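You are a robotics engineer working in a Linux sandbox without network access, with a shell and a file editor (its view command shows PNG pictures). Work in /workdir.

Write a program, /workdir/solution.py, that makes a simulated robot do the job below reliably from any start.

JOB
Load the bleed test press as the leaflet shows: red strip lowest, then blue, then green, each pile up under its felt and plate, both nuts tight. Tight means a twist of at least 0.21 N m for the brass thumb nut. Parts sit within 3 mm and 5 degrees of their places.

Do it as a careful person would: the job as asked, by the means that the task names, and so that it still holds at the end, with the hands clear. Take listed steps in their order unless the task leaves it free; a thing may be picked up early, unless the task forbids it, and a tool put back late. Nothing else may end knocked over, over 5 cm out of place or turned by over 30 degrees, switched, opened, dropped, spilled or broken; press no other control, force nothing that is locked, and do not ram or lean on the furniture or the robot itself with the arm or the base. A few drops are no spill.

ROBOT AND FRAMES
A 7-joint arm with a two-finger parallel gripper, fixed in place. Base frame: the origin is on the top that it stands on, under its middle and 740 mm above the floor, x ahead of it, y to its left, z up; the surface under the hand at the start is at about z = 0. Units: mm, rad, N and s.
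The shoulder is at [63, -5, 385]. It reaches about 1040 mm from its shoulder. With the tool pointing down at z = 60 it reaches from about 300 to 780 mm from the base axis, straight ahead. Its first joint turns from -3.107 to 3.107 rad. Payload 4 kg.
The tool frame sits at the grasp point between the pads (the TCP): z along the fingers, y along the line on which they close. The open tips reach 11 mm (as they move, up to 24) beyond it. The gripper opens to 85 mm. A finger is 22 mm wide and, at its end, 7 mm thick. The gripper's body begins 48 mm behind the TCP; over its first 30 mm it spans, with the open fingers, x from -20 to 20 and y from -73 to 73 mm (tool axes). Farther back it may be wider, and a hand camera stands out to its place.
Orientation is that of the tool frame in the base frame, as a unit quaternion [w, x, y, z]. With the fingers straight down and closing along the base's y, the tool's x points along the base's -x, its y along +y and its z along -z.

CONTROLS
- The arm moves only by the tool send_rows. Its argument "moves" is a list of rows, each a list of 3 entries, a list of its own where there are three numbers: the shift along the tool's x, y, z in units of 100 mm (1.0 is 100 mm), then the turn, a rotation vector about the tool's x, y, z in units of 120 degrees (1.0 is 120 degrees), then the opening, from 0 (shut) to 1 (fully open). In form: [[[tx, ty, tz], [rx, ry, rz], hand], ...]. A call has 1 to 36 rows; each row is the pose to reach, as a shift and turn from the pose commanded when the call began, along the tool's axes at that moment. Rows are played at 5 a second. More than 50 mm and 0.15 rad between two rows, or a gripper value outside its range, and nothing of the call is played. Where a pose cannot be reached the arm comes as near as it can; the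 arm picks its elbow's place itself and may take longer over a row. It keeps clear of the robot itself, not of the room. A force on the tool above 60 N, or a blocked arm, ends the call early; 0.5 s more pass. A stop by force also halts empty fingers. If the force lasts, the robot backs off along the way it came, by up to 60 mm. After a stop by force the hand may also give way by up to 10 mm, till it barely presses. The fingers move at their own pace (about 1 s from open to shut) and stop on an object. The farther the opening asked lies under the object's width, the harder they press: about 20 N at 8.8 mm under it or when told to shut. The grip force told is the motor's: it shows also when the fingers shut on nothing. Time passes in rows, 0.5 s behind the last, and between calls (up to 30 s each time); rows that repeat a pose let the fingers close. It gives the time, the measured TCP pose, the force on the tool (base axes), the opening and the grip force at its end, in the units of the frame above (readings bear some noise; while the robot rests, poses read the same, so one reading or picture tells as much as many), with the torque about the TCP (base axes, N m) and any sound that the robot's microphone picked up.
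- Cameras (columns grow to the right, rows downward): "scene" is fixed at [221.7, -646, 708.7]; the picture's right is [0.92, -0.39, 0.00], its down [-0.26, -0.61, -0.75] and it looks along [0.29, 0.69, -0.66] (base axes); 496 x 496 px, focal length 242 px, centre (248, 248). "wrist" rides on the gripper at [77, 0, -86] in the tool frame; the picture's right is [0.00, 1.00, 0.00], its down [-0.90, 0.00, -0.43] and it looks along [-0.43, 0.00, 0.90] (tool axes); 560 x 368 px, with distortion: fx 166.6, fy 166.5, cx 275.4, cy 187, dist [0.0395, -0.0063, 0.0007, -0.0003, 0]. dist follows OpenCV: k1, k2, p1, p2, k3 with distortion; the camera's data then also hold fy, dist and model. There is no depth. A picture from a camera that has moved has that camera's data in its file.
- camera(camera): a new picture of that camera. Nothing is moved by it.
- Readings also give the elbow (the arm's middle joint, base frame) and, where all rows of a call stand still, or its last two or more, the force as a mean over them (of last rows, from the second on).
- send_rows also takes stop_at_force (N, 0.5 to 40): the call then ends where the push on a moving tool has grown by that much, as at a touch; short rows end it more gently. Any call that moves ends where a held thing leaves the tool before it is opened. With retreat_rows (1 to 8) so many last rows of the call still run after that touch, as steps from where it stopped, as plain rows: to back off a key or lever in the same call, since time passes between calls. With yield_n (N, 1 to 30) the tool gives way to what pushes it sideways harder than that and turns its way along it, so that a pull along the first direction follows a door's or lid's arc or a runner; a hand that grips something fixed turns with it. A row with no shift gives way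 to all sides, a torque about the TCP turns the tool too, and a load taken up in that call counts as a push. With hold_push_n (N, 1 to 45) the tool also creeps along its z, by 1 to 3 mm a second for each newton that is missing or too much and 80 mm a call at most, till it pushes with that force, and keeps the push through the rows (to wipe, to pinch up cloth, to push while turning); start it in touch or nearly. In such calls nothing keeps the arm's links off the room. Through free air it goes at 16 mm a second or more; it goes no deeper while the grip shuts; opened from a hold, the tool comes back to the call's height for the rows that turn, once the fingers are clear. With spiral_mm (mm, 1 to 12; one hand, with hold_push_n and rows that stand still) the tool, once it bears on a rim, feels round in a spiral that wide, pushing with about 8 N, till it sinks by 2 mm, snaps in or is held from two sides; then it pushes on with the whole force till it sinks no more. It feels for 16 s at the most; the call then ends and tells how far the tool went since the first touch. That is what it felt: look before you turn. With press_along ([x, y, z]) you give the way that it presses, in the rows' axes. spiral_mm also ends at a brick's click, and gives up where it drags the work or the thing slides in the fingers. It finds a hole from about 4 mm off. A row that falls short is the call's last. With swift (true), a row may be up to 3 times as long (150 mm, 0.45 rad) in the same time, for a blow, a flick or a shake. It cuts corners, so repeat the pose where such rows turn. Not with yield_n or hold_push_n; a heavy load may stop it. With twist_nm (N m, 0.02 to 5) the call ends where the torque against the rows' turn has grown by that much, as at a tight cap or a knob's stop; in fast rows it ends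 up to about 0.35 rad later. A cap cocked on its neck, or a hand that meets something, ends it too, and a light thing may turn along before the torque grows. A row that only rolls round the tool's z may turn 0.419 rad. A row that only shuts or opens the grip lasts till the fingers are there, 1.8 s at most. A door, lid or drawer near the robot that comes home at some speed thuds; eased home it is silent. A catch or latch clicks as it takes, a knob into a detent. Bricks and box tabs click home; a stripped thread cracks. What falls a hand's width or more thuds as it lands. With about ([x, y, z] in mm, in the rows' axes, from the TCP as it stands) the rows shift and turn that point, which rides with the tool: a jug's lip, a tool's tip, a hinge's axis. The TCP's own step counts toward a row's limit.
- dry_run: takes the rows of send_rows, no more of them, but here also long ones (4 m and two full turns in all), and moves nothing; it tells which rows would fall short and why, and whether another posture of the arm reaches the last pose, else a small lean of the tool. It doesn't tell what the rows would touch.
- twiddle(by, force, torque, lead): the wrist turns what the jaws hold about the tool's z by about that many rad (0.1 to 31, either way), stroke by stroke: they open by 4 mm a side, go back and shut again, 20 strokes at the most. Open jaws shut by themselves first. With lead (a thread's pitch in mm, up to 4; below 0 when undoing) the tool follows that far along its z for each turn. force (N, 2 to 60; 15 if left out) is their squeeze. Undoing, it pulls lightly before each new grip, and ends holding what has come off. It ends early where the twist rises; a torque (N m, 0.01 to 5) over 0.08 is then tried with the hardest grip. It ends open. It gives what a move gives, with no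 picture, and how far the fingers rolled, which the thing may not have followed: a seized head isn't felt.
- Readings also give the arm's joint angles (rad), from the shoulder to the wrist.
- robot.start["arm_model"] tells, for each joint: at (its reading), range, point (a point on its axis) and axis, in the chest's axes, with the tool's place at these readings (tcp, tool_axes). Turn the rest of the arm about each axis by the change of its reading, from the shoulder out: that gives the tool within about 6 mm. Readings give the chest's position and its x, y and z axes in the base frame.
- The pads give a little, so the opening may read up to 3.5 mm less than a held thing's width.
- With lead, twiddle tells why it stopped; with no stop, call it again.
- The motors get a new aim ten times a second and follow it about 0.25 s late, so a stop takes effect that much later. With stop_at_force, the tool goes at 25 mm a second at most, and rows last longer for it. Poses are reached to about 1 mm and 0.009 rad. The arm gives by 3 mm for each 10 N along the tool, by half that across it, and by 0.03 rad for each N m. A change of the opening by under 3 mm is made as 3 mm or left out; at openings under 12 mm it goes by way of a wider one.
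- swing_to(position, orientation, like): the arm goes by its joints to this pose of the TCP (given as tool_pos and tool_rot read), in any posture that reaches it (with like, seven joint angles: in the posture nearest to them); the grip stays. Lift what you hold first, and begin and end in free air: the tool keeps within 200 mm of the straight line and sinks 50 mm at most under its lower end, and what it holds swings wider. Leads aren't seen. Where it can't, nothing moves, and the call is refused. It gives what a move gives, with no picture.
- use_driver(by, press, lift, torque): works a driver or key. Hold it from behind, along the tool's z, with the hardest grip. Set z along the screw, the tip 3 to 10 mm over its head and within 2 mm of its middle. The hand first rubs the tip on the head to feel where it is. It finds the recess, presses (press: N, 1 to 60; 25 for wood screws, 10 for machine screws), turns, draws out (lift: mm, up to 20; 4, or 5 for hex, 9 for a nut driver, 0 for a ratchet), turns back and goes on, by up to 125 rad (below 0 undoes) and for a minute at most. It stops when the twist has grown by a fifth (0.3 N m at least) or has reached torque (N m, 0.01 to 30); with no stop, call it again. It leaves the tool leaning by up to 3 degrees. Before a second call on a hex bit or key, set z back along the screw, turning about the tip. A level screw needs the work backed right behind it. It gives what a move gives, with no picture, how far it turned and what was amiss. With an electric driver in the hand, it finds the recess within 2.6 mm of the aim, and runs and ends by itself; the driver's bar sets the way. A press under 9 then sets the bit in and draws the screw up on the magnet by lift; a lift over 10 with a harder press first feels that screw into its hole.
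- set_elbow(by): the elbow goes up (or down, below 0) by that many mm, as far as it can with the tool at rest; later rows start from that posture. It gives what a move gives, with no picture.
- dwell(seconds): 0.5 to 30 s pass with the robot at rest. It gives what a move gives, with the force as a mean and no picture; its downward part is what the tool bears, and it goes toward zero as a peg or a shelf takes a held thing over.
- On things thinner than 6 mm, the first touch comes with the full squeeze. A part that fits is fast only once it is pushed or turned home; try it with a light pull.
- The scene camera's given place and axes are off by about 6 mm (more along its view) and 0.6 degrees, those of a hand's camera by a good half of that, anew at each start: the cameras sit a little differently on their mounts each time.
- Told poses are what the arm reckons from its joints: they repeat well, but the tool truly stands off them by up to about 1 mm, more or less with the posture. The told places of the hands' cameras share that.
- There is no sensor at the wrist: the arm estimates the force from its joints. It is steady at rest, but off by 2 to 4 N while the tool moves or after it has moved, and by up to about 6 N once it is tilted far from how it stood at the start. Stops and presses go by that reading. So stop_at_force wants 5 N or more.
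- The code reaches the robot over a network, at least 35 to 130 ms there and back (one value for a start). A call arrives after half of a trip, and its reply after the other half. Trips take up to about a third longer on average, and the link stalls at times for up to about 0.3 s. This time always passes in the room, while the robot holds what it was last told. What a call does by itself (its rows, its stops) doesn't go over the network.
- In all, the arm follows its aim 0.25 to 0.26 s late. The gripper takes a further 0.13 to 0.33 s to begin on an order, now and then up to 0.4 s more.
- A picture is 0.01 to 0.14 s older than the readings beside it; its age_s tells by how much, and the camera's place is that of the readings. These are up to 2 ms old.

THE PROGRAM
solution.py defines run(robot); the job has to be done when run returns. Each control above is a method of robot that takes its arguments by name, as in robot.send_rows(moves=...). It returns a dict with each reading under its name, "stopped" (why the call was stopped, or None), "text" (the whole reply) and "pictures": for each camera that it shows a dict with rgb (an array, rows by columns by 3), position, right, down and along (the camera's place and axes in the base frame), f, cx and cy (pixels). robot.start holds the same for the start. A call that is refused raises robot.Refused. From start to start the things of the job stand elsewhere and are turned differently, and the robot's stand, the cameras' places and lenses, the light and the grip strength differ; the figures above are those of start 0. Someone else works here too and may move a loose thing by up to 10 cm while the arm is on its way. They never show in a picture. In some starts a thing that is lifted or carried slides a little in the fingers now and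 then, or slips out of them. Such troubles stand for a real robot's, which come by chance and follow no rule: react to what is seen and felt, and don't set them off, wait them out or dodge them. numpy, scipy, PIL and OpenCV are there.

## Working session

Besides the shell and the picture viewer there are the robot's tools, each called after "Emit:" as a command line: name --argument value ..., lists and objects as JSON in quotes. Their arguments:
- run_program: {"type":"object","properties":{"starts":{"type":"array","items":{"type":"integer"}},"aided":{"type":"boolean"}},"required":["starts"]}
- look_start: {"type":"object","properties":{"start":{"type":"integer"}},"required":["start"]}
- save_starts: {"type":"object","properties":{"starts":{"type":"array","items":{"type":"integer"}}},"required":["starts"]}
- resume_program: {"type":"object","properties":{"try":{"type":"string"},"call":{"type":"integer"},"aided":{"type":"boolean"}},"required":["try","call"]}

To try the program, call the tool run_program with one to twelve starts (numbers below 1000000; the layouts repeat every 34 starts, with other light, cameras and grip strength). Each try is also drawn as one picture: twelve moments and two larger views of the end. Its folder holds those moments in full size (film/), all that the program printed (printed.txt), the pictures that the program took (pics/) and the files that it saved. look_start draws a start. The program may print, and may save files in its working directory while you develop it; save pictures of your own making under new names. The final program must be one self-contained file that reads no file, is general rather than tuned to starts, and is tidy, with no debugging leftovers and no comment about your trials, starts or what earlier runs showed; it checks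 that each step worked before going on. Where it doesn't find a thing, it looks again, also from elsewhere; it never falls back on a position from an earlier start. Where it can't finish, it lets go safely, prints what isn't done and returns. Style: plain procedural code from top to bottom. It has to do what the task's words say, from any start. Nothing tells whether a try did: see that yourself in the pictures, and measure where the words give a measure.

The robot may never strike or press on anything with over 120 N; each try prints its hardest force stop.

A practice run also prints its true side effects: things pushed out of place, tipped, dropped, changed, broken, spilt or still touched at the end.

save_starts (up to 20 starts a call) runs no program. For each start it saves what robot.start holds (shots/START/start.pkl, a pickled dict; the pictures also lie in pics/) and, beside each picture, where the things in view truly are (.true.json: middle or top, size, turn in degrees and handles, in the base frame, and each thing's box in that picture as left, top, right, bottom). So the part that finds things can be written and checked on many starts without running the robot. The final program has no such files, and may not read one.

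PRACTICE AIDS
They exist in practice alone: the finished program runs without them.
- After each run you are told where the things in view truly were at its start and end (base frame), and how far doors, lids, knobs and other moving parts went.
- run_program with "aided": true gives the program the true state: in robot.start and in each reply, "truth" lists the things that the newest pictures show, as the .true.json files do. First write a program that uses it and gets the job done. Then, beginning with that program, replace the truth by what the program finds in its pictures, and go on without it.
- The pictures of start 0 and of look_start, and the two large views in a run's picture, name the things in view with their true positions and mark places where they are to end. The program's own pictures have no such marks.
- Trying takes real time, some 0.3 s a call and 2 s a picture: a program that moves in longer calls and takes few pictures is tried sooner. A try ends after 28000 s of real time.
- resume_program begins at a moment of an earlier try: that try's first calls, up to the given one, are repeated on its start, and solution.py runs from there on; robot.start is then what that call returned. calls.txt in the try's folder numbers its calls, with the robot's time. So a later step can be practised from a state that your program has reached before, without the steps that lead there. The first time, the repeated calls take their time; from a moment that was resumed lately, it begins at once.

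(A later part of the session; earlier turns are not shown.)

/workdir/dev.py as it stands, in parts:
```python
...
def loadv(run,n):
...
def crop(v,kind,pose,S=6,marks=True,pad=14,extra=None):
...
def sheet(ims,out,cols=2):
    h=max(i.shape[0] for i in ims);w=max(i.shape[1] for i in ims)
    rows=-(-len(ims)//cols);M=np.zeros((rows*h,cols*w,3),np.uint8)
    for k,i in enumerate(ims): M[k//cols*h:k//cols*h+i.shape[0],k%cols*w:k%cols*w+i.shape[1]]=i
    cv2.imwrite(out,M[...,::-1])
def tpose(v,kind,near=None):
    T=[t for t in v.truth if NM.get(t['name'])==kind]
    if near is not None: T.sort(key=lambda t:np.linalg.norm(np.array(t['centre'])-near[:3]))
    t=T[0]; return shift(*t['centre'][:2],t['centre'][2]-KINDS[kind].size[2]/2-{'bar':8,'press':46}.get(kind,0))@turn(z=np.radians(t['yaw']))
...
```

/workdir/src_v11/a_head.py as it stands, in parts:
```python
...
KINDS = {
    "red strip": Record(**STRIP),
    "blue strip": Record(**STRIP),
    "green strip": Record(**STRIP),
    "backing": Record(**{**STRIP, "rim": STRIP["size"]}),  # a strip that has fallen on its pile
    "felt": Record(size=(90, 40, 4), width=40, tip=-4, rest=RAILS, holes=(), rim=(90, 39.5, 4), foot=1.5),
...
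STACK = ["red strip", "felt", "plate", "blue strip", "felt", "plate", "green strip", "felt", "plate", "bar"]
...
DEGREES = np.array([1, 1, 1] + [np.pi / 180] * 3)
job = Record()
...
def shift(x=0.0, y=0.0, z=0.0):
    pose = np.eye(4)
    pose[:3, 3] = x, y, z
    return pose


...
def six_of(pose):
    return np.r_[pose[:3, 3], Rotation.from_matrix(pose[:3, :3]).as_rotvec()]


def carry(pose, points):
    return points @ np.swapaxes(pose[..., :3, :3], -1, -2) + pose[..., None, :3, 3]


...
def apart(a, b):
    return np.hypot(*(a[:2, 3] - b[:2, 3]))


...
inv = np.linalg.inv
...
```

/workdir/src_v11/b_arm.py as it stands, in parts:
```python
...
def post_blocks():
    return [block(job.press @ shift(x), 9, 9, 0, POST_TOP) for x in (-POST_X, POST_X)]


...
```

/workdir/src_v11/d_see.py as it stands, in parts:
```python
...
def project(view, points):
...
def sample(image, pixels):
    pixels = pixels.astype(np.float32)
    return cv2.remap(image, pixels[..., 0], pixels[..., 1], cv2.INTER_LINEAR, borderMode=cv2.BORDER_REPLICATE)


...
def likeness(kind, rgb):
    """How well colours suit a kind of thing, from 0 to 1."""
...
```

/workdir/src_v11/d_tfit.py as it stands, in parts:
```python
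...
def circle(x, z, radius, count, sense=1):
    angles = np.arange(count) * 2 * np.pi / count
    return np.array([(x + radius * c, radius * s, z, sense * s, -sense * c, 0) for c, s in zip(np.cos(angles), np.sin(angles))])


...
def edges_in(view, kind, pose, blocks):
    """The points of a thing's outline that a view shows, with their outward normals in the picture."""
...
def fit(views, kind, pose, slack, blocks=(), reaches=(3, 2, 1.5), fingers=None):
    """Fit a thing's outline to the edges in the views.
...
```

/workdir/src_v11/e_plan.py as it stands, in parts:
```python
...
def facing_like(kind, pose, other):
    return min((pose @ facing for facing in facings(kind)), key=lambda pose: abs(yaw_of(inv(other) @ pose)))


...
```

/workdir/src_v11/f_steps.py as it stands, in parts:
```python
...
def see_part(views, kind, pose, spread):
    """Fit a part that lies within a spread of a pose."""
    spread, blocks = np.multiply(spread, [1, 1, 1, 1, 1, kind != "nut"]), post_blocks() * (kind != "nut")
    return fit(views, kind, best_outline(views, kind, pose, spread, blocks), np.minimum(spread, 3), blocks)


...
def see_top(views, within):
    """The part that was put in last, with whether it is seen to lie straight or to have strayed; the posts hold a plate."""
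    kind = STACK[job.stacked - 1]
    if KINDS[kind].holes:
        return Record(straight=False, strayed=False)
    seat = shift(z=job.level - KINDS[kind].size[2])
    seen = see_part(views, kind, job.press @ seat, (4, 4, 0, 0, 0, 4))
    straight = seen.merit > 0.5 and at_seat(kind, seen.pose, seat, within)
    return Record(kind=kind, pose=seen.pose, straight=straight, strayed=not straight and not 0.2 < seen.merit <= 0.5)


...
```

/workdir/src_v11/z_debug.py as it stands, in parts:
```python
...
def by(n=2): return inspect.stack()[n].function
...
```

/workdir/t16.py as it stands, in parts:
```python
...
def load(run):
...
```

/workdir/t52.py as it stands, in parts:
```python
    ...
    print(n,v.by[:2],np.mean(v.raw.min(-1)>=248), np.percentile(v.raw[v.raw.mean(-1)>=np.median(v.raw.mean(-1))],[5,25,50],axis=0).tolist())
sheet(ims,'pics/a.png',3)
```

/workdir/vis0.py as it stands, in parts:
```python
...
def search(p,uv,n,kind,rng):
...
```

```bash
cd /workdir && for p in "416 280 400" "420 290 420" "421 385 500"; do set -- $p; echo == $1; awk -v a=$2 -v b=$3 '$1>=a && $1<=b' runs/051_start$1/log.txt | grep -v "PLAN\|spot" | cut -c1-150 | head -42; done
```

```text
== 416
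 284.7 PICK plate True op 56.1 grip 33.2 tip -5.7
 288.1   fit measure_hold plate v 32 (519.0 368.6 130.1 y0.1 t0.9) s0.54 m0.54 err[-0.0 0.6 z2.6 y0.1] tilt 0
 288.1   fit measure_hold plate v 32 (519.1 368.6 128.6 y0.1 t0.5) s0.61 m0.61 err[0.1 0.6 z1.1 y0.1] tilt 0
 288.1   fit measure_hold plate v 32 (519.1 368.6 128.6 y0.1 t0.5) s0.61 m0.61 err[0.1 0.6 z1.1 y0.1] tilt 0
 288.1   hold (519.1 368.6 128.6 y0.1 t0.4) err[0.1 0.6 z1.1 y0.1] tilt 0 tip -2.0 op 56.1
 288.1   fit follow_press press v 32 (519.4 251.0 0.0 y-0.1 t0.0) s1.00 m1.00 err[-0.6 1.0 z0.0 y-0.1] tilt 0
 288.1   fit see_top felt v 32 (528.4 249.5 49.0 y0.2 t0.0) s0.75 m0.75 err[8.4 -0.5 z0.0 y0.2] tilt 0
 288.1 TOP ASKEW (528.4 249.5 49.0 y0.2 t0.0)
 288.1 PUT plate False
 302.5 SETDOWN plate cost 4 (746.4 341.4 18.4 y-20.2 t0.7) planned (746.2 340.4 17.1 y-20.1 t0.5)
 325.2   fit survey_press press v 36 (519.3 250.2 0.0 y0.2 t0.0) s0.94 m0.94 err[-0.7 0.2 z0.0 y0.2] tilt 0
 325.2 SURVEY (519.3 250.2 0.0 y0.2 t0.0) err[-0.7 0.2 z0.0 y0.2] tilt 0
 325.2   TRAVEL False (746.4 341.4 175.0 y152.5 t180.0) want None got [ 0.5  0.8  0.   1.5 -0.   0.8  2.2]
 329.1   TRAVEL False (746.4 341.4 175.0 y69.4 t180.0) want None got [ 0.5  1.3  0.   0.3 -0.   1.5  2.2]
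 334.1   TRAVEL False (746.4 341.4 175.0 y-16.5 t180.0) want None got [ 0.5  1.3  0.1  0.3 -0.1  1.5  0.8]
 339.3   TRAVEL False (746.4 341.4 175.0 y-99.6 t180.0) want None got [ 0.5  1.3  0.   0.3 -0.   1.5 -0.7]
 344.3   fit search_near plate v 40 (745.9 341.7 17.3 y159.7 t2.6) s0.89 m0.89 err[0.3 -0.7 z-0.2 y-0.3] tilt 0
 344.3   fit search_near plate v 40 (777.3 425.8 18.5 y160.0 t3.0) s0.85 m0.85 err[0.9 -0.5 z1.0 y0.0] tilt 0
 344.3   fit search_near plate v 40 (777.3 425.8 18.5 y160.0 t3.0) s0.84 m0.84 err[0.9 -0.5 z1.0 y0.0] tilt 0
 344.3   fit search_near plate v 40 (745.9 341.7 17.3 y159.7 t2.5) s0.89 m0.89 err[0.3 -0.7 z-0.2 y-0.3] tilt 0
 344.3   fit search_near plate v 40 (777.3 425.8 18.5 y160.0 t3.0) s0.85 m0.85 err[0.9 -0.5 z1.0 y0.0] tilt 0
 344.3   fit search_near plate v 40 (745.9 341.7 17.3 y159.7 t2.5) s0.89 m0.89 err[0.3 -0.7 z-0.2 y-0.3] tilt 0
 344.3   fit search_near plate v 40 (777.3 425.8 18.5 y160.0 t3.0) s0.84 m0.84 err[0.9 -0.5 z1.0 y0.0] tilt 0
 344.3   fit search_near plate v 40 (745.9 341.7 17.3 y159.7 t2.5) s0.89 m0.89 err[0.3 -0.7 z-0.2 y-0.3] tilt 0
 344.3   fit search_near plate v 40 (746.0 341.6 17.0 y159.8 t0.0) s0.89 m0.89 err[0.2 -0.6 z-0.5 y-0.2] tilt 0
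 344.3 FOUND plate (746.0 341.6 17.0 y159.8 t0.0) err[0.2 -0.6 z-0.5 y-0.2] tilt 0
 344.3   fit see_top felt v 36 (519.7 250.3 49.0 y-0.1 t0.0) s0.88 m0.88 err[-0.3 0.3 z0.0 y-0.1] tilt 0
 355.9   fit locate plate v 41 (746.3 341.5 17.0 y159.8 t0.0) s0.86 m0.86 err[-0.1 -0.6 z-0.5 y-0.2] tilt 0
 358.9   fit locate plate v 42 (746.3 341.3 17.0 y159.8 t0.0) s0.96 m0.96 err[-0.2 -0.4 z-0.5 y-0.2] tilt 0
 369.4 PICK plate True op 56.1 grip 35.9 tip -6.5
 372.8   fit measure_hold plate v 43 (518.4 368.3 132.6 y0.1 t1.1) s0.64 m0.64 err[-0.6 0.3 z0.1 y0.1] tilt 0
 372.8   fit measure_hold plate v 43 (518.4 368.3 132.9 y0.0 t1.4) s0.64 m0.64 err[-0.7 0.3 z0.4 y0.0] tilt 0
 372.8   fit measure_hold plate v 43 (518.1 368.2 133.5 y-0.0 t5.0) s0.71 m0.71 err[-0.9 0.3 z1.0 y-0.0] tilt 0
 372.8   hold (518.4 368.1 132.6 y0.1 t1.0) err[-0.6 0.2 z0.1 y0.1] tilt 0 tip -6.3 op 56.1
 372.8   fit follow_press press v 43 (519.4 250.9 0.0 y-0.3 t0.0) s1.00 m1.00 err[-0.6 0.9 z0.0 y-0.3] tilt 0
 372.8   fit see_top felt v 43 (528.4 249.4 49.0 y-0.1 t0.0) s0.75 m0.75 err[8.4 -0.6 z0.0 y-0.1] tilt 0
 372.8 TOP ASKEW (528.4 249.4 49.0 y-0.1 t0.0)
 387.4 LOWERED plate True 0.9
 390.4 PUT plate True
 395.4   fit locate green strip v 44 (269.4 409.0 17.0 y26.2 t0.0) s0.50 m0.50 err[-3.2 -0.7 z-0.5 y0.2] tilt 0
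 398.6   fit locate green strip v 45 (270.3 409.4 17.0 y25.8 t0.0) s0.50 m0.50 err[-2.2 -0.7 z-0.5 y-0.2] tilt 0
== 420
 292.8   fit locate plate v 31 (390.9 -695.1 17.0 y152.1 t0.0) s0.93 m0.93 err[-0.8 -0.4 z-0.5 y0.1] tilt 0
 304.0 PICK plate True op 56.0 grip 18.3 tip -6.8
 308.1   fit measure_hold plate v 32 (274.3 -460.8 132.6 y-45.2 t0.9) s0.79 m0.79 err[0.0 0.3 z0.1 y-0.2] tilt 0
 308.1   fit measure_hold plate v 32 (274.1 -460.7 132.9 y-45.2 t1.4) s0.81 m0.81 err[-0.2 0.2 z0.4 y-0.2] tilt 0
 308.1   fit measure_hold plate v 32 (273.9 -460.7 133.2 y-45.3 t2.2) s0.81 m0.81 err[-0.3 0.1 z0.7 y-0.3] tilt 0
 308.1   hold (274.0 -460.8 132.9 y-45.1 t1.3) err[-0.2 0.2 z0.4 y-0.1] tilt 0 tip -7.0 op 56.0
 308.1   fit follow_press press v 32 (191.1 -543.8 0.0 y134.5 t0.0) s1.00 m1.00 err[0.1 -0.3 z0.0 y-0.5] tilt 0
 308.1   fit see_top felt v 32 (196.5 -550.6 49.0 y135.6 t0.0) s0.60 m0.60 err[-9.2 1.6 z0.0 y0.6] tilt 0
 308.1 TOP ASKEW (196.5 -550.6 49.0 y135.6 t0.0)
 308.1 PUT plate False
 324.0 SETDOWN plate cost 3 (391.0 -695.0 18.3 y-28.0 t0.4) planned (391.0 -695.4 17.2 y-27.9 t0.1)
 347.6   fit survey_press press v 36 (191.4 -544.2 0.0 y134.9 t0.0) s0.96 m0.96 err[-0.4 -0.1 z0.0 y-0.1] tilt 0
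 347.6 SURVEY (191.4 -544.2 0.0 y134.9 t0.0) err[-0.4 -0.1 z0.0 y-0.1] tilt 0
 347.6   TRAVEL False (391.0 -695.0 175.0 y169.4 t180.0) want None got [-1.3  0.8  0.1  1.4 -0.1  0.9 -2.2]
 347.6   TRAVEL False (351.0 -664.8 175.0 y167.6 t180.0) want None got [-1.3  0.8  0.1  1.4 -0.1  0.9 -2.2]
 350.5   TRAVEL False (391.0 -695.0 175.0 y-107.5 t180.0) want None got [-1.2  1.1  0.   0.7 -0.   1.3 -2.2]
 350.5   TRAVEL False (351.0 -664.8 175.0 y-109.3 t180.0) want None got [-1.2  1.1  0.   0.7 -0.   1.3 -2.2]
 355.6   TRAVEL False (391.0 -695.0 175.0 y-21.6 t180.0) want None got [-1.2  1.1  0.   0.7 -0.   1.3 -0.7]
 355.6   TRAVEL False (351.0 -664.8 175.0 y-23.4 t180.0) want None got [-1.2  1.1  0.   0.7 -0.   1.3 -0.7]
 360.9   TRAVEL False (391.0 -695.0 175.0 y61.5 t180.0) want None got [-1.2  1.1 -0.   0.7  0.   1.3  0.7]
 360.9   TRAVEL False (351.0 -664.8 175.0 y59.7 t180.0) want None got [-1.2  1.1 -0.   0.7  0.   1.3  0.7]
 366.0   fit search_near plate v 40 (391.1 -694.7 17.1 y152.0 t1.6) s0.92 m0.92 err[-0.4 0.6 z-0.4 y-0.0] tilt 0
 366.0   fit search_near plate v 40 (348.0 -774.7 18.3 y151.9 t2.7) s0.83 m0.83 err[-0.3 0.7 z0.8 y-0.1] tilt 0
 366.0   fit search_near plate v 40 (348.0 -774.7 18.3 y151.9 t2.7) s0.83 m0.83 err[-0.3 0.7 z0.8 y-0.1] tilt 0
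 366.0   fit search_near plate v 40 (391.1 -694.7 17.1 y152.0 t1.7) s0.92 m0.92 err[-0.4 0.6 z-0.4 y-0.0] tilt 0
 366.0   fit search_near plate v 40 (391.1 -694.7 17.1 y152.0 t1.7) s0.92 m0.92 err[-0.4 0.6 z-0.4 y-0.0] tilt 0
 366.0   fit search_near plate v 40 (348.0 -774.7 18.3 y151.9 t2.7) s0.83 m0.83 err[-0.3 0.7 z0.8 y-0.1] tilt 0
 366.0   fit search_near plate v 40 (348.0 -774.7 18.3 y151.9 t2.7) s0.83 m0.83 err[-0.3 0.7 z0.8 y-0.1] tilt 0
 366.0   fit search_near plate v 40 (391.1 -694.7 17.1 y152.0 t1.7) s0.92 m0.92 err[-0.4 0.6 z-0.4 y-0.0] tilt 0
 366.0   fit search_near plate v 40 (391.1 -694.7 17.0 y152.0 t0.0) s0.93 m0.93 err[-0.4 0.6 z-0.5 y-0.0] tilt 0
 366.0 FOUND plate (391.1 -694.7 17.0 y152.0 t0.0) err[-0.4 0.6 z-0.5 y-0.0] tilt 0
 366.0   fit see_top felt v 36 (191.3 -543.5 49.0 y134.4 t0.0) s0.78 m0.78 err[-0.5 0.2 z0.0 y-0.6] tilt 0
 377.9   fit locate plate v 41 (391.0 -694.6 17.0 y151.9 t0.0) s0.86 m0.86 err[-0.3 0.6 z-0.5 y-0.1] tilt 0
 380.9   fit locate plate v 42 (391.0 -694.8 17.0 y151.8 t0.0) s0.79 m0.79 err[-0.4 0.7 z-0.5 y-0.2] tilt 0
 392.9 PICK plate True op 56.0 grip 18.6 tip -6.3
 397.0   fit measure_hold plate v 43 (274.4 -460.8 133.2 y-45.3 t1.4) s0.75 m0.75 err[0.1 0.4 z0.7 y-0.3] tilt 0
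 397.0   fit measure_hold plate v 43 (274.4 -460.9 133.2 y-45.3 t1.3) s0.75 m0.75 err[0.1 0.4 z0.7 y-0.3] tilt 0
 397.0   fit measure_hold plate v 43 (274.3 -460.7 133.4 y-45.3 t1.7) s0.75 m0.75 err[-0.0 0.4 z0.9 y-0.3] tilt 0
 397.0   hold (274.4 -460.8 133.2 y-45.1 t1.4) err[0.1 0.4 z0.7 y-0.1] tilt 0 tip -6.8 op 56.0
 397.0   fit follow_press press v 43 (191.6 -543.8 0.0 y134.6 t0.0) s1.00 m1.00 err[-0.3 -0.5 z0.0 y-0.4] tilt 0
 397.0   fit see_top felt v 43 (196.7 -550.5 49.0 y135.3 t0.0) s0.75 m0.75 err[-9.3 1.3 z0.0 y0.3] tilt 0
 397.0 TOP ASKEW (196.7 -550.5 49.0 y135.3 t0.0)
== 421
 390.5 PICK plate True op 55.9 grip 28.9 tip -6.5
 394.8   fit measure_hold plate v 43 (462.2 274.2 133.0 y45.1 t0.5) s0.64 m0.64 err[1.0 -0.7 z0.5 y0.1] tilt 0
 394.8   fit measure_hold plate v 43 (462.2 274.2 133.0 y45.1 t0.6) s0.64 m0.64 err[1.0 -0.7 z0.5 y0.1] tilt 0
 394.8   fit measure_hold plate v 43 (462.1 274.2 133.2 y45.0 t0.9) s0.64 m0.64 err[0.9 -0.7 z0.7 y0.0] tilt 0
 394.8   hold (462.3 274.1 133.0 y45.0 t0.2) err[1.0 -0.8 z0.5 y-0.0] tilt 0 tip -7.7 op 55.9
 394.8   fit follow_press press v 43 (545.5 191.5 0.0 y44.9 t0.0) s1.00 m1.00 err[0.7 0.0 z0.0 y-0.1] tilt 0
 394.8   fit see_top felt v 43 (552.2 197.0 69.0 y45.3 t0.0) s0.75 m0.75 err[9.3 -0.9 z1.0 y0.3] tilt 0
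 394.8 TOP ASKEW (552.2 197.0 69.0 y45.3 t0.0)
 394.8 PUT plate False
 410.2 SETDOWN plate cost 1 (741.6 356.6 18.6 y61.4 t0.2) planned (742.3 357.0 17.1 y61.2 t0.0)
 434.0   fit survey_press press v 47 (545.4 191.1 0.0 y45.0 t0.0) s0.96 m0.96 err[0.3 -0.2 z0.0 y0.0] tilt 0
 434.0 SURVEY (545.4 191.1 0.0 y45.0 t0.0) err[0.3 -0.2 z0.0 y0.0] tilt 0
 434.0   TRAVEL False (741.6 356.6 175.0 y-98.4 t180.0) want None got [ 0.4  0.7  0.   1.6 -0.   0.8 -2.2]
 438.0   TRAVEL False (741.6 356.6 175.0 y-15.4 t180.0) want None got [ 0.5  1.3  0.   0.3 -0.   1.5 -2.2]
 443.0   TRAVEL False (741.6 356.6 175.0 y70.6 t180.0) want None got [ 0.5  1.3 -0.   0.3  0.   1.5 -0.7]
 448.2   TRAVEL False (741.6 356.6 175.0 y153.7 t180.0) want None got [ 0.5  1.3 -0.1  0.3  0.1  1.5  0.7]
 453.2   fit search_near plate v 51 (742.3 357.4 17.2 y61.5 t2.5) s0.93 m0.93 err[0.9 -1.0 z-0.3 y0.5] tilt 0
 453.2   fit search_near plate v 51 (742.3 357.4 17.2 y61.5 t2.4) s0.93 m0.93 err[0.9 -1.0 z-0.3 y0.5] tilt 0
 453.2   fit search_near plate v 51 (742.3 357.4 17.2 y61.5 t2.5) s0.93 m0.93 err[0.9 -1.0 z-0.3 y0.5] tilt 0
 453.2   fit search_near plate v 51 (742.3 357.4 17.2 y61.5 t2.3) s0.93 m0.93 err[0.9 -1.0 z-0.3 y0.5] tilt 0
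 453.2   fit search_near plate v 51 (742.4 357.5 17.0 y61.4 t0.0) s0.91 m0.91 err[1.1 -1.0 z-0.5 y0.4] tilt 0
 453.2 FOUND plate (742.4 357.5 17.0 y61.4 t0.0) err[1.1 -1.0 z-0.5 y0.4] tilt 0
 453.2   fit see_top felt v 47 (545.4 191.5 69.0 y44.7 t0.0) s0.84 m0.84 err[0.7 0.0 z1.0 y-0.3] tilt 0
 463.7   fit locate plate v 52 (742.3 357.2 17.0 y61.5 t0.0) s0.61 m0.57 err[0.8 -1.0 z-0.5 y0.5] tilt 0
 466.6   fit locate plate v 53 (742.3 357.5 17.0 y61.7 t0.0) s0.79 m0.79 err[1.1 -0.9 z-0.5 y0.7] tilt 0
 476.1 PICK plate True op 55.9 grip 28.5 tip -6.8
 480.4   fit measure_hold plate v 54 (462.0 274.0 134.3 y44.5 t1.2) s0.71 m0.71 err[0.8 -0.7 z1.8 y-0.5] tilt 0
 480.4   fit measure_hold plate v 54 (462.0 274.1 134.3 y44.5 t1.2) s0.68 m0.68 err[0.8 -0.7 z1.8 y-0.5] tilt 0
 480.4   fit measure_hold plate v 54 (462.0 274.0 134.4 y44.5 t1.5) s0.68 m0.68 err[0.7 -0.7 z1.9 y-0.5] tilt 0
 480.4   hold (462.0 274.1 134.3 y45.0 t1.1) err[0.8 -0.7 z1.8 y0.0] tilt 0 tip -8.8 op 55.9
 480.4   fit follow_press press v 54 (545.3 191.6 0.0 y44.8 t0.0) s1.00 m1.00 err[0.7 0.2 z0.0 y-0.2] tilt 0
 480.4   fit see_top felt v 54 (552.1 197.0 69.0 y44.6 t0.0) s0.75 m0.75 err[9.2 -0.7 z1.0 y-0.4] tilt 0
 480.4 TOP ASKEW (552.1 197.0 69.0 y44.6 t0.0)
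 493.4 LOWERED plate True 1.4
 496.6 PUT plate True
```

```bash
cd /workdir && cat > t56.py <<'E'
from dev import *
ims=[]
for run,n in (((51,416),32),((51,420),32),((51,421),43)):
    v=loadv(run,n)
    seat=shift(z=job.level-4)
    free=see_part([v],'felt',job.press@seat,(4,4,0,0,0,4))
    near=fit([v],'felt',job.press@seat,(1,1,0,0,0,1),post_blocks())
    print(run,free.merit,six_of(inv(job.press@seat)@free.pose)/DEGREES,near.merit,six_of(inv(job.press@seat)@near.pose)/DEGREES)
    for p in (free.pose,near.pose):
        ims.append(crop(v,'felt',p,6,True,25,edges_in(v,'felt',p,post_blocks()).points))
sheet(ims,'pics/a.png',2)
E
python3 t56.py
```

```text
(51, 416) 0.75 [ 8.85 -0.82  0.    0.    0.   -0.02] 0.875 [ 1.61 -0.75  0.    0.    0.   -0.19]
(51, 420) 0.6 [-8.15  0.77  0.    0.    0.    0.73] 0.875 [-0.49  0.56  0.    0.    0.   -0.21]
(51, 421) 0.75 [ 8.82 -0.5   0.    0.    0.    0.26] 0.9285714285714286 [ 0.47 -0.34  0.    0.    0.   -0.21]
```

View /workdir/pics/a.png

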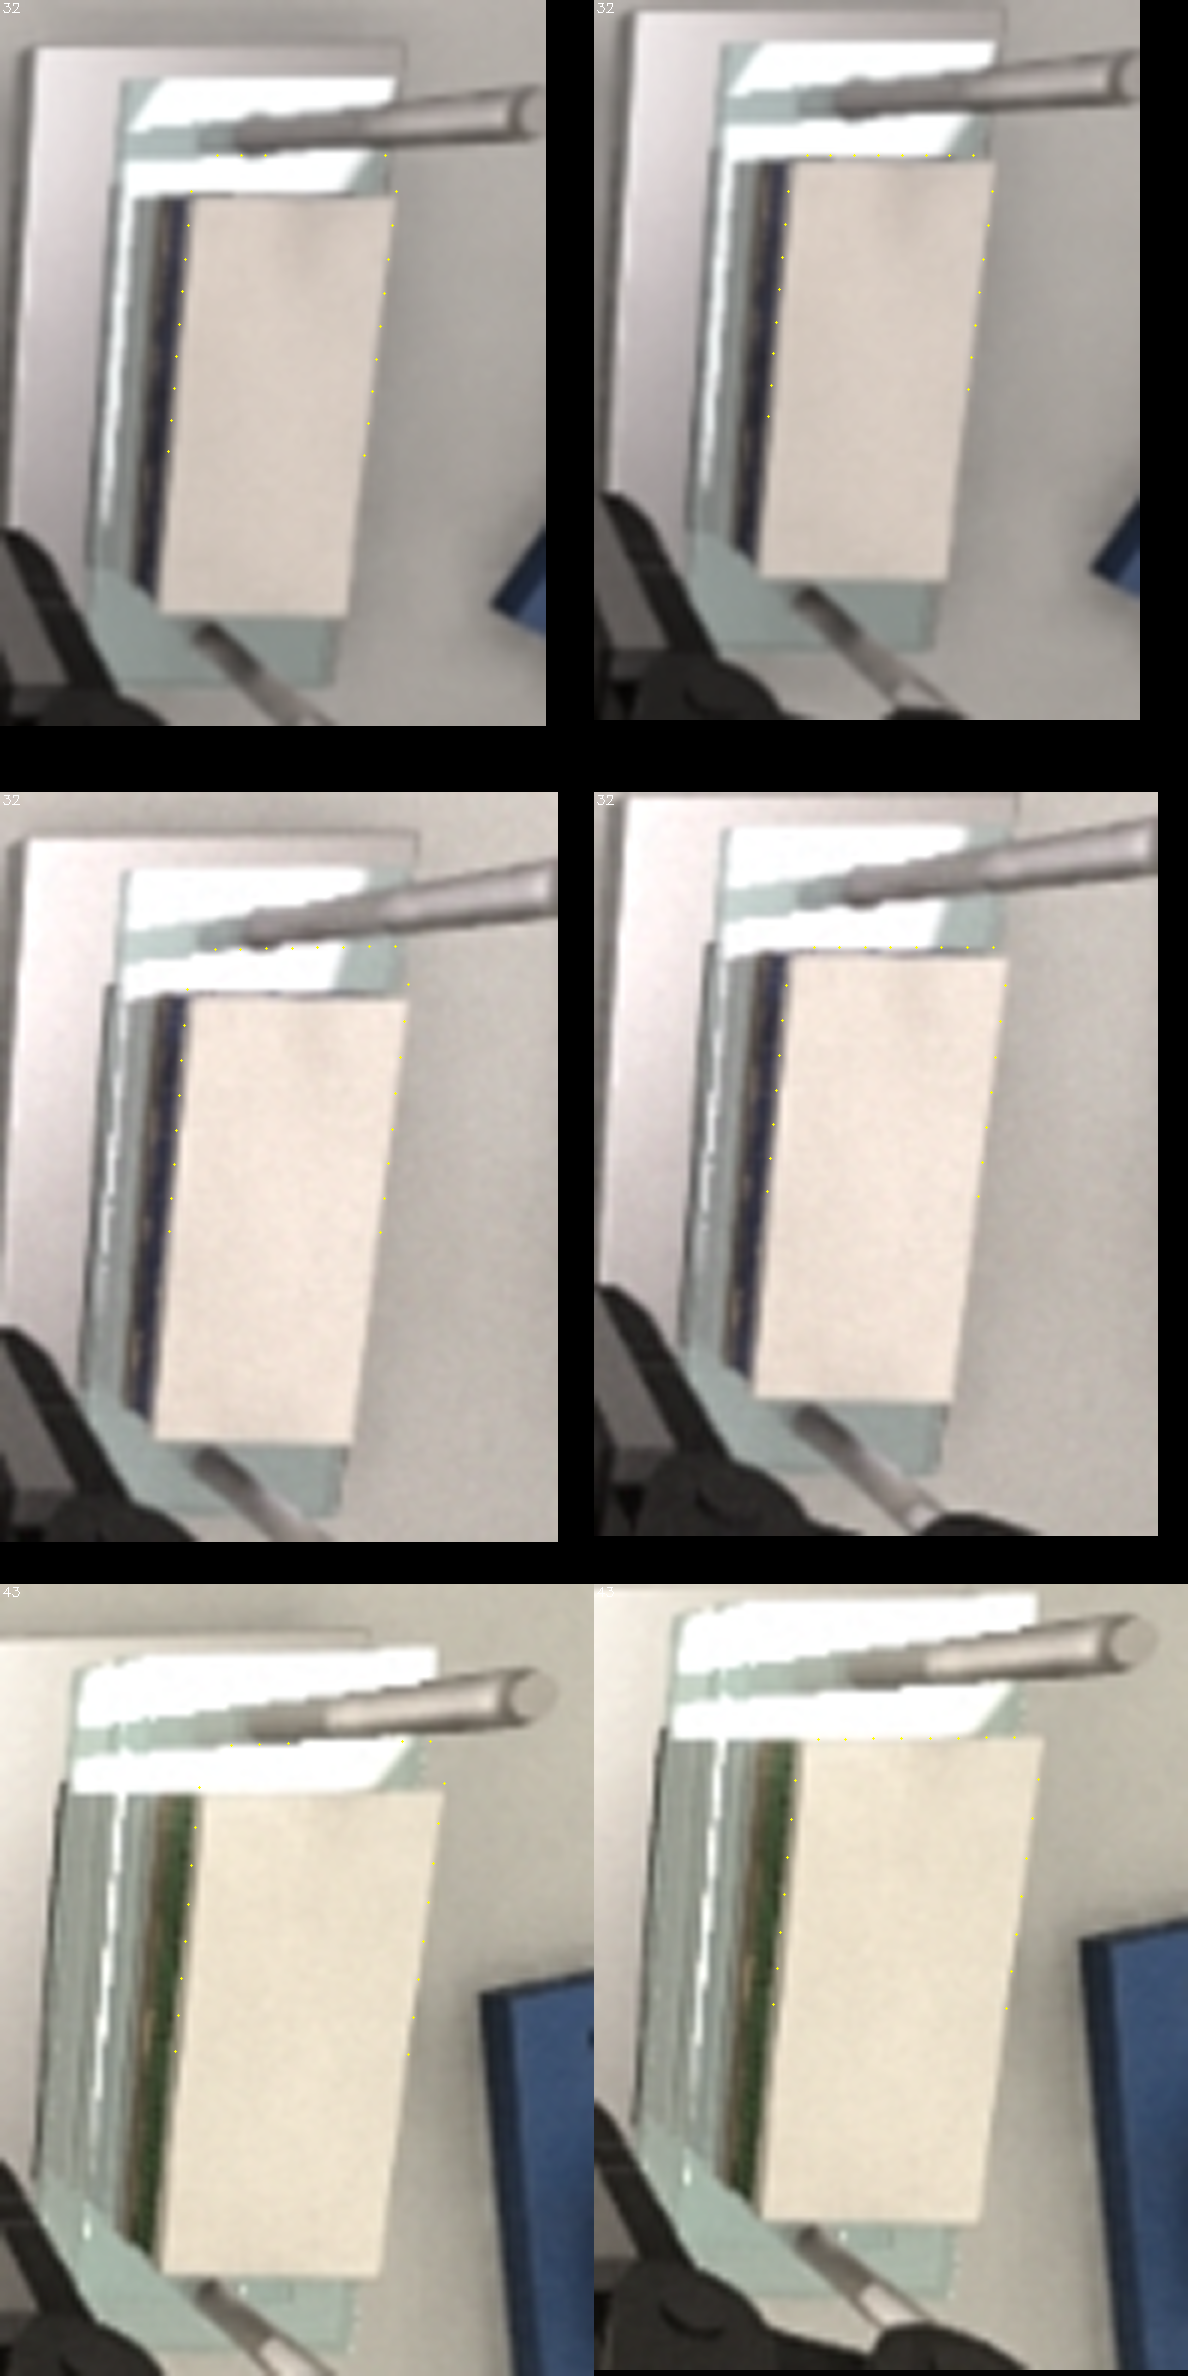

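```bash
cd /workdir && cat > t57.py <<'E'
from dev import *
import re
out=[]
for d in sorted(glob.glob('runs/*_start*')):
    rn=int(d[5:8])
    if rn not in (38,46,51,41,42,43,44) or not os.path.exists(d+'/log.txt'): continue
    st=int(d.split('start')[1])
    ns=sorted(set(int(m) for m in re.findall(r'fit see_top .*? v (\d+)',open(d+'/log.txt').read())))
    for n in ns:
        v=loadv((rn,st),n)
        if 'put_in' not in v.by[:2] or not v.truth or not job.stacked: continue
        kind=STACK[job.stacked-1]
        if KINDS[kind].holes: continue
        seat=job.press@shift(z=job.level-KINDS[kind].size[2])
        try: T=tpose(v,kind,seat[:3,3]+[0,0,KINDS[kind].size[2]/2])
        except IndexError: continue
        if abs(T[2,3]-seat[2,3])>6: continue
        T=facing_like(kind,T,seat)
        r=[see_part([v],kind,seat,(s,s,0,0,0,s)) for s in (4,1)]
        out.append((rn,st,n,kind,apart(T,seat),[(x.merit,apart(x.pose,T),apart(x.pose,seat)) for x in r]))
pickle.dump(out,open('tops.pkl','wb'))
print(len(out))
for o in out:
    a,b=o[5]; c=b if b[0]>=a[0] else a
    if o[4]>2.5 or a[1]>2.5 or c[1]>2.5: print(o[:4],'true off %.1f'%o[4],' wide m%.2f err %.1f off %.1f'%a,' near m%.2f err %.1f off %.1f'%b,'BAD' if c[1]>2.5 else '')
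E
time python3 t57.py
```

```text
192
(38, 129, 53, 'green strip') true off 0.9  wide m0.74 err 4.0 off 3.2  near m0.91 err 0.4 off 0.6 
(46, 129, 83, 'felt') true off 2.1  wide m0.62 err 2.6 off 3.3  near m0.62 err 2.6 off 3.3 BAD
(51, 416, 32, 'felt') true off 0.6  wide m0.75 err 8.4 off 8.9  near m0.88 err 1.3 off 1.9 
(51, 416, 43, 'felt') true off 0.7  wide m0.75 err 8.4 off 9.1  near m0.75 err 0.9 off 1.6 
(51, 420, 32, 'felt') true off 1.3  wide m0.60 err 9.3 off 8.2  near m0.88 err 2.1 off 0.8 
(51, 420, 43, 'felt') true off 1.3  wide m0.75 err 9.4 off 8.2  near m0.75 err 2.0 off 0.7 
(51, 421, 43, 'felt') true off 0.6  wide m0.75 err 9.4 off 8.8  near m1.00 err 1.2 off 0.6 
(51, 421, 54, 'felt') true off 0.4  wide m0.75 err 9.3 off 8.9  near m1.00 err 1.3 off 0.9 
real	0m42.527s
user	0m39.091s
sys	0m3.308s
```

```bash
cd /workdir && cat > t58.py <<'E'
from dev import *
out=pickle.load(open('tops.pkl','rb'))
rng=np.random.default_rng(1); res=[]
for o in out[::2]:
    rn,st,n,kind=o[:4]
    v=loadv((rn,st),n)
    seat=job.press@shift(z=job.level-KINDS[kind].size[2])
    for d in ((7,0),(-7,0),(0,7),(0,-7)):
        s=seat@shift(*d)
        a,b=[see_part([v],kind,s,(k,k,0,0,0,k)) for k in (4,1)]
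        c=b if b.merit>=a.merit else a
        f=lambda x: 'straight' if x.merit>0.5 and apart(x.pose,s)<4.5 else 'unsure' if 0.2<x.merit<=0.5 else 'strayed'
        res.append((kind=='felt',d,f(a),f(c)))
from collections import Counter
for k,n in sorted(Counter(res).items()): print(k,n)
E
time python3 t58.py
```

```text
(False, (-7, 0), 'strayed', 'straight') 4
(False, (-7, 0), 'strayed', 'strayed') 73
(False, (-7, 0), 'unsure', 'unsure') 1
(False, (0, -7), 'strayed', 'strayed') 77
(False, (0, -7), 'unsure', 'unsure') 1
(False, (0, 7), 'straight', 'straight') 1
(False, (0, 7), 'strayed', 'strayed') 76
(False, (0, 7), 'unsure', 'strayed') 1
(False, (7, 0), 'strayed', 'straight') 1
(False, (7, 0), 'strayed', 'strayed') 76
(False, (7, 0), 'unsure', 'unsure') 1
(True, (-7, 0), 'straight', 'straight') 1
(True, (-7, 0), 'strayed', 'strayed') 17
(True, (0, -7), 'strayed', 'strayed') 18
(True, (0, 7), 'strayed', 'strayed') 18
(True, (7, 0), 'straight', 'straight') 2
(True, (7, 0), 'strayed', 'straight') 1
(True, (7, 0), 'strayed', 'strayed') 15
real	1m21.402s
user	1m15.109s
sys	0m5.657s
```

```bash
cd /workdir && python3 - <<'E'
import glob,cv2,numpy as np,re
R={}
for f in glob.glob('shots/*/pics/*wrist.png')+glob.glob('runs/*/pics/000_wrist.png'):
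    m=re.search(r'shots/(\d+)|start(\d+)',f); s=int(m.group(1) or m.group(2))
    if 'runs' in f and not open(f.split('/pics')[0]+'/calls.txt').read().startswith('1 '): continue
    im=cv2.imread(f).astype(float); l=im.mean(-1); b=l>=np.median(l)
    R.setdefault(s,(np.median(l[b]),(im.max(-1)>=253).mean()))
L=sorted(R.items(),key=lambda kv:-kv[1][0])
print(len(L))
print([(s,int(a),round(c,2)) for s,(a,c) in L[:24]])
print([(s,int(a),round(c,2)) for s,(a,c) in L[-10:]])
E
```

```text
Traceback (most recent call last):
  File "<stdin>", line 5, in <module>
FileNotFoundError: [Errno 2] No such file or directory: 'runs/017_start10/calls.txt'
```

```bash
cd /workdir && python3 - <<'E'
import glob,cv2,numpy as np,re,os
R={}
for f in glob.glob('shots/*/pics/*wrist.png')+sorted(glob.glob('runs/*/pics/000_wrist.png')):
    m=re.search(r'shots/(\d+)|start(\d+)',f); s=int(m.group(1) or m.group(2))
    im=cv2.imread(f).astype(float); l=im.mean(-1); b=l>=np.median(l)
    R.setdefault(s,(np.median(l[b]),(im.max(-1)>=253).mean()))
L=sorted(R.items(),key=lambda kv:-kv[1][0])
print(len(L))
print([(s,int(a),float(round(c,2))) for s,(a,c) in L[:24]])
print([(s,int(a),float(round(c,2))) for s,(a,c) in L[-10:]])
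E
```

```text
243
[(135, 254, 0.6), (47, 228, 0.2), (260, 205, 0.04), (417, 204, 0.02), (3, 203, 0.01), (252, 203, 0.01), (66, 197, 0.01), (312, 196, 0.02), (123, 194, 0.02), (419, 191, 0.01), (105, 190, 0.01), (229, 189, 0.0), (111, 189, 0.0), (264, 187, 0.0), (251, 187, 0.01), (36, 186, 0.01), (28, 184, 0.0), (51, 183, 0.0), (32, 183, 0.0), (284, 182, 0.0), (258, 181, 0.01), (413, 180, 0.01), (0, 179, 0.01), (50, 179, 0.01)]
[(303, 131, 0.0), (2, 129, 0.0), (287, 128, 0.0), (299, 128, 0.0), (132, 127, 0.0), (38, 126, 0.0), (309, 126, 0.0), (274, 124, 0.0), (215, 124, 0.0), (108, 113, 0.0)]
```

```bash
cd /workdir && sed -i 's/c=b if b.merit>=a.merit else a/c=b if b.merit>a.merit+0.1 else a/' t58.py && python3 t58.py
```

```text
(False, (-7, 0), 'strayed', 'straight') 1
(False, (-7, 0), 'strayed', 'strayed') 76
(False, (-7, 0), 'unsure', 'unsure') 1
(False, (0, -7), 'strayed', 'strayed') 77
(False, (0, -7), 'unsure', 'unsure') 1
(False, (0, 7), 'straight', 'straight') 1
(False, (0, 7), 'strayed', 'strayed') 76
(False, (0, 7), 'unsure', 'strayed') 1
(False, (7, 0), 'strayed', 'strayed') 77
(False, (7, 0), 'unsure', 'unsure') 1
(True, (-7, 0), 'straight', 'straight') 1
(True, (-7, 0), 'strayed', 'strayed') 17
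(True, (0, -7), 'strayed', 'strayed') 18
(True, (0, 7), 'strayed', 'strayed') 18
(True, (7, 0), 'straight', 'straight') 2
(True, (7, 0), 'strayed', 'strayed') 16
```

```bash
cd /workdir && python3 - <<'E'
p='src/f_steps.py'; s=open(p).read()
old="""    seen = see_part(views, kind, job.press @ seat, (4, 4, 0, 0, 0, 4))
"""
new="""    wide, near = (see_part(views, kind, job.press @ seat, (spread, spread, 0, 0, 0, spread)) for spread in (4, 1))
    seen = near if near.merit > wide.merit + 0.1 else wide  # glare beside a felt can pass for more of it
"""
assert old in s; open(p,'w').write(s.replace(old,new))
E
for p in "401 125 215" "401 490 625" "415 400 470" "419 395 455" "406 195 245"; do set -- $p; echo == $1; awk -v a=$2 -v b=$3 '$1>=a && $1<=b' runs/051_start$1/log.txt | grep -v "PLAN\|spot\|TRAVEL\|fit measure\|fit search\|fit survey\|fit follow" | cut -c1-150 | head -24; done
```

```text
== 401
 128.2 PICK felt True op 40.0 grip 20.0 tip -4.0
 132.3   hold (379.2 131.7 132.2 y0.5 t0.6) err[-0.8 -0.3 z0.2 y0.5] tilt 1 tip -4.5 op 40.0
 132.3   fit see_top red strip v 17 (378.3 250.0 18.0 y0.3 t0.0) s0.96 m0.96 err[-0.7 -0.0 z-0.5 y0.3] tilt 0
 150.1 PUT felt True
 150.1   fit lies_right felt v 18 (379.6 249.8 29.0 y-1.1 t0.0) s0.33 m0.33 err[-0.4 -0.2 z0.0 y-1.1] tilt 0
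 150.1 ASKEW felt
 174.5 SURVEY (379.4 249.3 0.0 y0.2 t0.0) err[-0.6 -0.7 z0.0 y0.2] tilt 0
 174.5 FOUND felt (379.7 249.8 29.0 y-0.0 t0.0) err[-0.3 -0.2 z0.0 y-0.0] tilt 0
 193.3   fit locate plate v 23 (133.0 348.3 17.0 y21.7 t0.0) s0.86 m0.86 err[-0.3 -0.7 z-0.5 y0.7] tilt 0
 195.8   fit locate plate v 24 (133.1 348.5 17.0 y21.7 t0.0) s0.93 m0.93 err[-0.1 -0.5 z-0.5 y0.7] tilt 0
 203.8 PICK plate True op 55.9 grip 20.2 tip -6.6
 207.8   hold (380.4 130.9 130.8 y0.3 t0.7) err[0.4 -0.2 z-0.7 y0.3] tilt 0 tip -6.2 op 55.9
 207.8   fit see_top felt v 25 (379.0 251.1 29.0 y-0.4 t0.0) s1.00 m1.00 err[-1.0 1.1 z0.0 y-0.4] tilt 0
== 401
 511.1 SURVEY (379.5 249.5 0.0 y0.3 t0.0) err[-0.5 -0.5 z0.0 y0.3] tilt 0
 543.2 NUTSEARCH [435.   23.9   8. ] tilt 0 az 0 TRUE [([436.0, 24.0, 8.0], 0)] v 60
 543.2 FOUND nut (435.0 23.9 0.0 y0.0 t0.0) err[-1.0 -0.1 z0.0 y0.0] tilt 0
 546.9   fit locate nut v 61 (435.1 24.1 0.0 y0.0 t0.0) s0.81 m0.20 err[-0.9 0.1 z0.0 y0.0] tilt 0
 546.9 PICK nut False op 44.8 grip 0.1 
 572.3 SURVEY (379.4 249.3 0.0 y0.2 t0.0) err[-0.6 -0.7 z0.0 y0.2] tilt 0
 604.3 NUTSEARCH [435.1  23.8   8. ] tilt 0 az 0 TRUE [([436.0, 24.0, 8.0], 0)] v 70
 604.3 FOUND nut (435.1 23.8 0.0 y0.0 t0.0) err[-0.9 -0.2 z0.0 y0.0] tilt 0
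 607.9   fit locate nut v 71 (435.1 23.9 0.0 y0.0 t0.0) s0.78 m0.39 err[-0.9 -0.1 z0.0 y0.0] tilt 0
 610.7   fit locate nut v 72 (435.4 23.8 0.0 y0.0 t0.0) s0.89 m0.89 err[-0.6 -0.2 z0.0 y0.0] tilt 0
 619.6 PICK nut True op 28.1 grip 20.9 tip 3.3
 621.3   hold (438.5 132.0 133.3 y0.1 t1.2) err[0.6 0.0 z1.2 y0.0] tilt 0 tip 1.5 op 28.1
== 415
 403.9   STOP stopped in row 10: the force on the tool changed by as much  (435.2 200.4 91.2 y-0.1 t12.9) F [-0.8, -1.0, 0.0] T 0.16 op 55.9  ['feel_t
 406.8 LOWERED plate True 3.4
 410.1 PUT plate True
 413.7   fit locate bar v 45 (446.9 339.7 0.0 y15.7 t0.0) s0.94 m0.94 err[-0.2 -0.2 z0.0 y-0.3] tilt 0
 416.3   fit locate bar v 46 (447.7 342.2 0.0 y12.5 t0.0) s0.42 m0.00 err[-64.1 12.3 z0.0 y-2.5] tilt 0
 418.1 PICK bar False op 29.9 grip 0.1 
 441.7 SURVEY (430.0 199.8 0.0 y-0.0 t0.0) err[-0.0 -0.2 z0.0 y-0.0] tilt 0
 458.7 FOUND bar (540.9 345.4 0.0 y15.2 t0.0) err[0.0 0.4 z0.0 y0.2] tilt 0
== 419
 399.1 LOWERED plate True 0.6
 401.7 PUT plate True
 404.9   fit locate bar v 44 (460.5 337.7 0.0 y4.3 t0.0) s0.96 m0.96 err[0.4 -0.3 z0.0 y0.3] tilt 0
 407.6   fit locate bar v 45 (460.1 334.8 0.0 y3.8 t0.0) s0.19 m0.00 err[-71.9 -28.6 z0.0 y-0.2] tilt 0
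 409.4 PICK bar False op 30.0 grip 0.0 
 432.9 SURVEY (430.3 249.8 0.0 y0.0 t0.0) err[0.3 -0.2 z0.0 y0.0] tilt 0
 449.7 FOUND bar (532.4 369.0 0.0 y4.3 t0.0) err[0.4 -0.1 z0.0 y0.3] tilt 0
== 406
 204.1 PICK blue strip True op 40.1 grip 32.5 tip -1.9
 207.0   hold (430.0 131.5 130.8 y-0.1 t1.0) err[-2.1 0.5 z-1.7 y-0.1] tilt 0 tip -1.2 op 40.1
 218.8 PUT blue strip True
 218.8   fit lies_right blue strip v 25 (432.5 249.9 38.0 y0.4 t0.0) s1.00 m1.00 err[0.5 0.9 z0.5 y0.4] tilt 0
 218.8 ASKEW blue strip
 242.8 SURVEY (430.0 250.0 0.0 y0.1 t0.0) err[-0.0 0.0 z0.0 y0.1] tilt 0
 242.8 FOUND blue strip (432.2 249.7 38.0 y0.4 t0.0) err[0.2 0.7 z0.5 y0.4] tilt 0
```

```bash
cd /workdir && grep "locate nut" runs/051_start401/log.txt | cut -c1-130; cat > t59.py <<'E'
from dev import *
ims=[]
for n in (48,61,71,72,74,75):
    try: v=loadv((51,401),n); T=tpose(v,'nut',v.pose[:3,3])
    except Exception as e: print(n,e); continue
    ims.append(crop(v,'nut',T,6,False,16))
    pts=carry(T,circle(0,16,10,8)[:,:3]); print(n,v.by[:2],np.round(sample(v.raw,project(v,pts)[None])[0]).tolist(),likeness('nut',sample(v.rgb,project(v,pts)[None])[0]).round(1))
sheet(ims,'pics/a.png',3)
E
python3 t59.py; grep -h "locate nut" runs/0[345]*/log.txt | sed 's/.* s\([0-9.]*\) m\([0-9.]*\) err\[\(\S*\) \(\S*\) .*tilt \(.*\)/\1 \2 \3 \4 \5/' | awk 'NF==5 && $2<0.62' | sort -k2 | column -c 200
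```

```text
 485.9   fit locate nut v 51 (434.9 24.0 0.0 y0.0 t0.0) s0.78 m0.00 err[-1.1 -0.0 z0.0 y0.0] tilt 0
 546.9   fit locate nut v 61 (435.1 24.1 0.0 y0.0 t0.0) s0.81 m0.20 err[-0.9 0.1 z0.0 y0.0] tilt 0
 607.9   fit locate nut v 71 (435.1 23.9 0.0 y0.0 t0.0) s0.78 m0.39 err[-0.9 -0.1 z0.0 y0.0] tilt 0
 610.7   fit locate nut v 72 (435.4 23.8 0.0 y0.0 t0.0) s0.89 m0.89 err[-0.6 -0.2 z0.0 y0.0] tilt 0
 640.1   fit locate nut v 74 (356.0 145.7 0.0 y0.0 t0.0) s0.75 m0.75 err[-0.0 -0.3 z0.0 y0.0] tilt 0
 642.8   fit locate nut v 75 (355.6 145.7 0.0 y0.0 t0.0) s0.88 m0.88 err[-0.4 -0.3 z0.0 y0.0] tilt 0
48 ['locate', 'pick_up'] [[244, 204, 103], [246, 204, 99], [244, 204, 97], [246, 208, 101], [245, 205, 105], [232, 200, 115], [245, 208, 110], [242, 202, 103]] [1. 1. 1. 1. 1. 1. 1. 1.]
61 ['locate', 'pick_up'] [[253, 235, 131], [255, 249, 165], [253, 252, 183], [252, 249, 183], [252, 246, 163], [254, 234, 127], [252, 217, 101], [253, 223, 108]] [1.  0.4 0.  0.  0.4 1.  1.  1. ]
71 ['locate', 'pick_up'] [[247, 224, 120], [244, 237, 155], [247, 244, 180], [245, 244, 180], [245, 238, 154], [244, 223, 118], [244, 207, 94], [243, 207, 97]] [1.  0.5 0.  0.  0.6 1.  1.  1. ]
72 ['locate', 'pick_up'] [[199, 142, 39], [227, 165, 50], [248, 188, 59], [254, 192, 64], [239, 176, 55], [206, 148, 42], [181, 129, 40], [180, 128, 36]] [1. 1. 1. 1. 1. 1. 1. 1.]
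74 ['locate', 'pick_up'] [[174, 123, 34], [170, 119, 34], [169, 119, 33], [171, 120, 30], [184, 131, 35], [194, 139, 39], [195, 140, 39], [182, 131, 35]] [1. 1. 1. 1. 1. 1. 1. 1.]
75 ['locate', 'pick_up'] [[166, 116, 33], [155, 108, 29], [148, 101, 28], [164, 115, 35], [166, 117, 32], [170, 121, 32], [188, 135, 37], [184, 133, 39]] [1. 1. 1. 1. 1. 1. 1. 1.]bash: column: command not found
```

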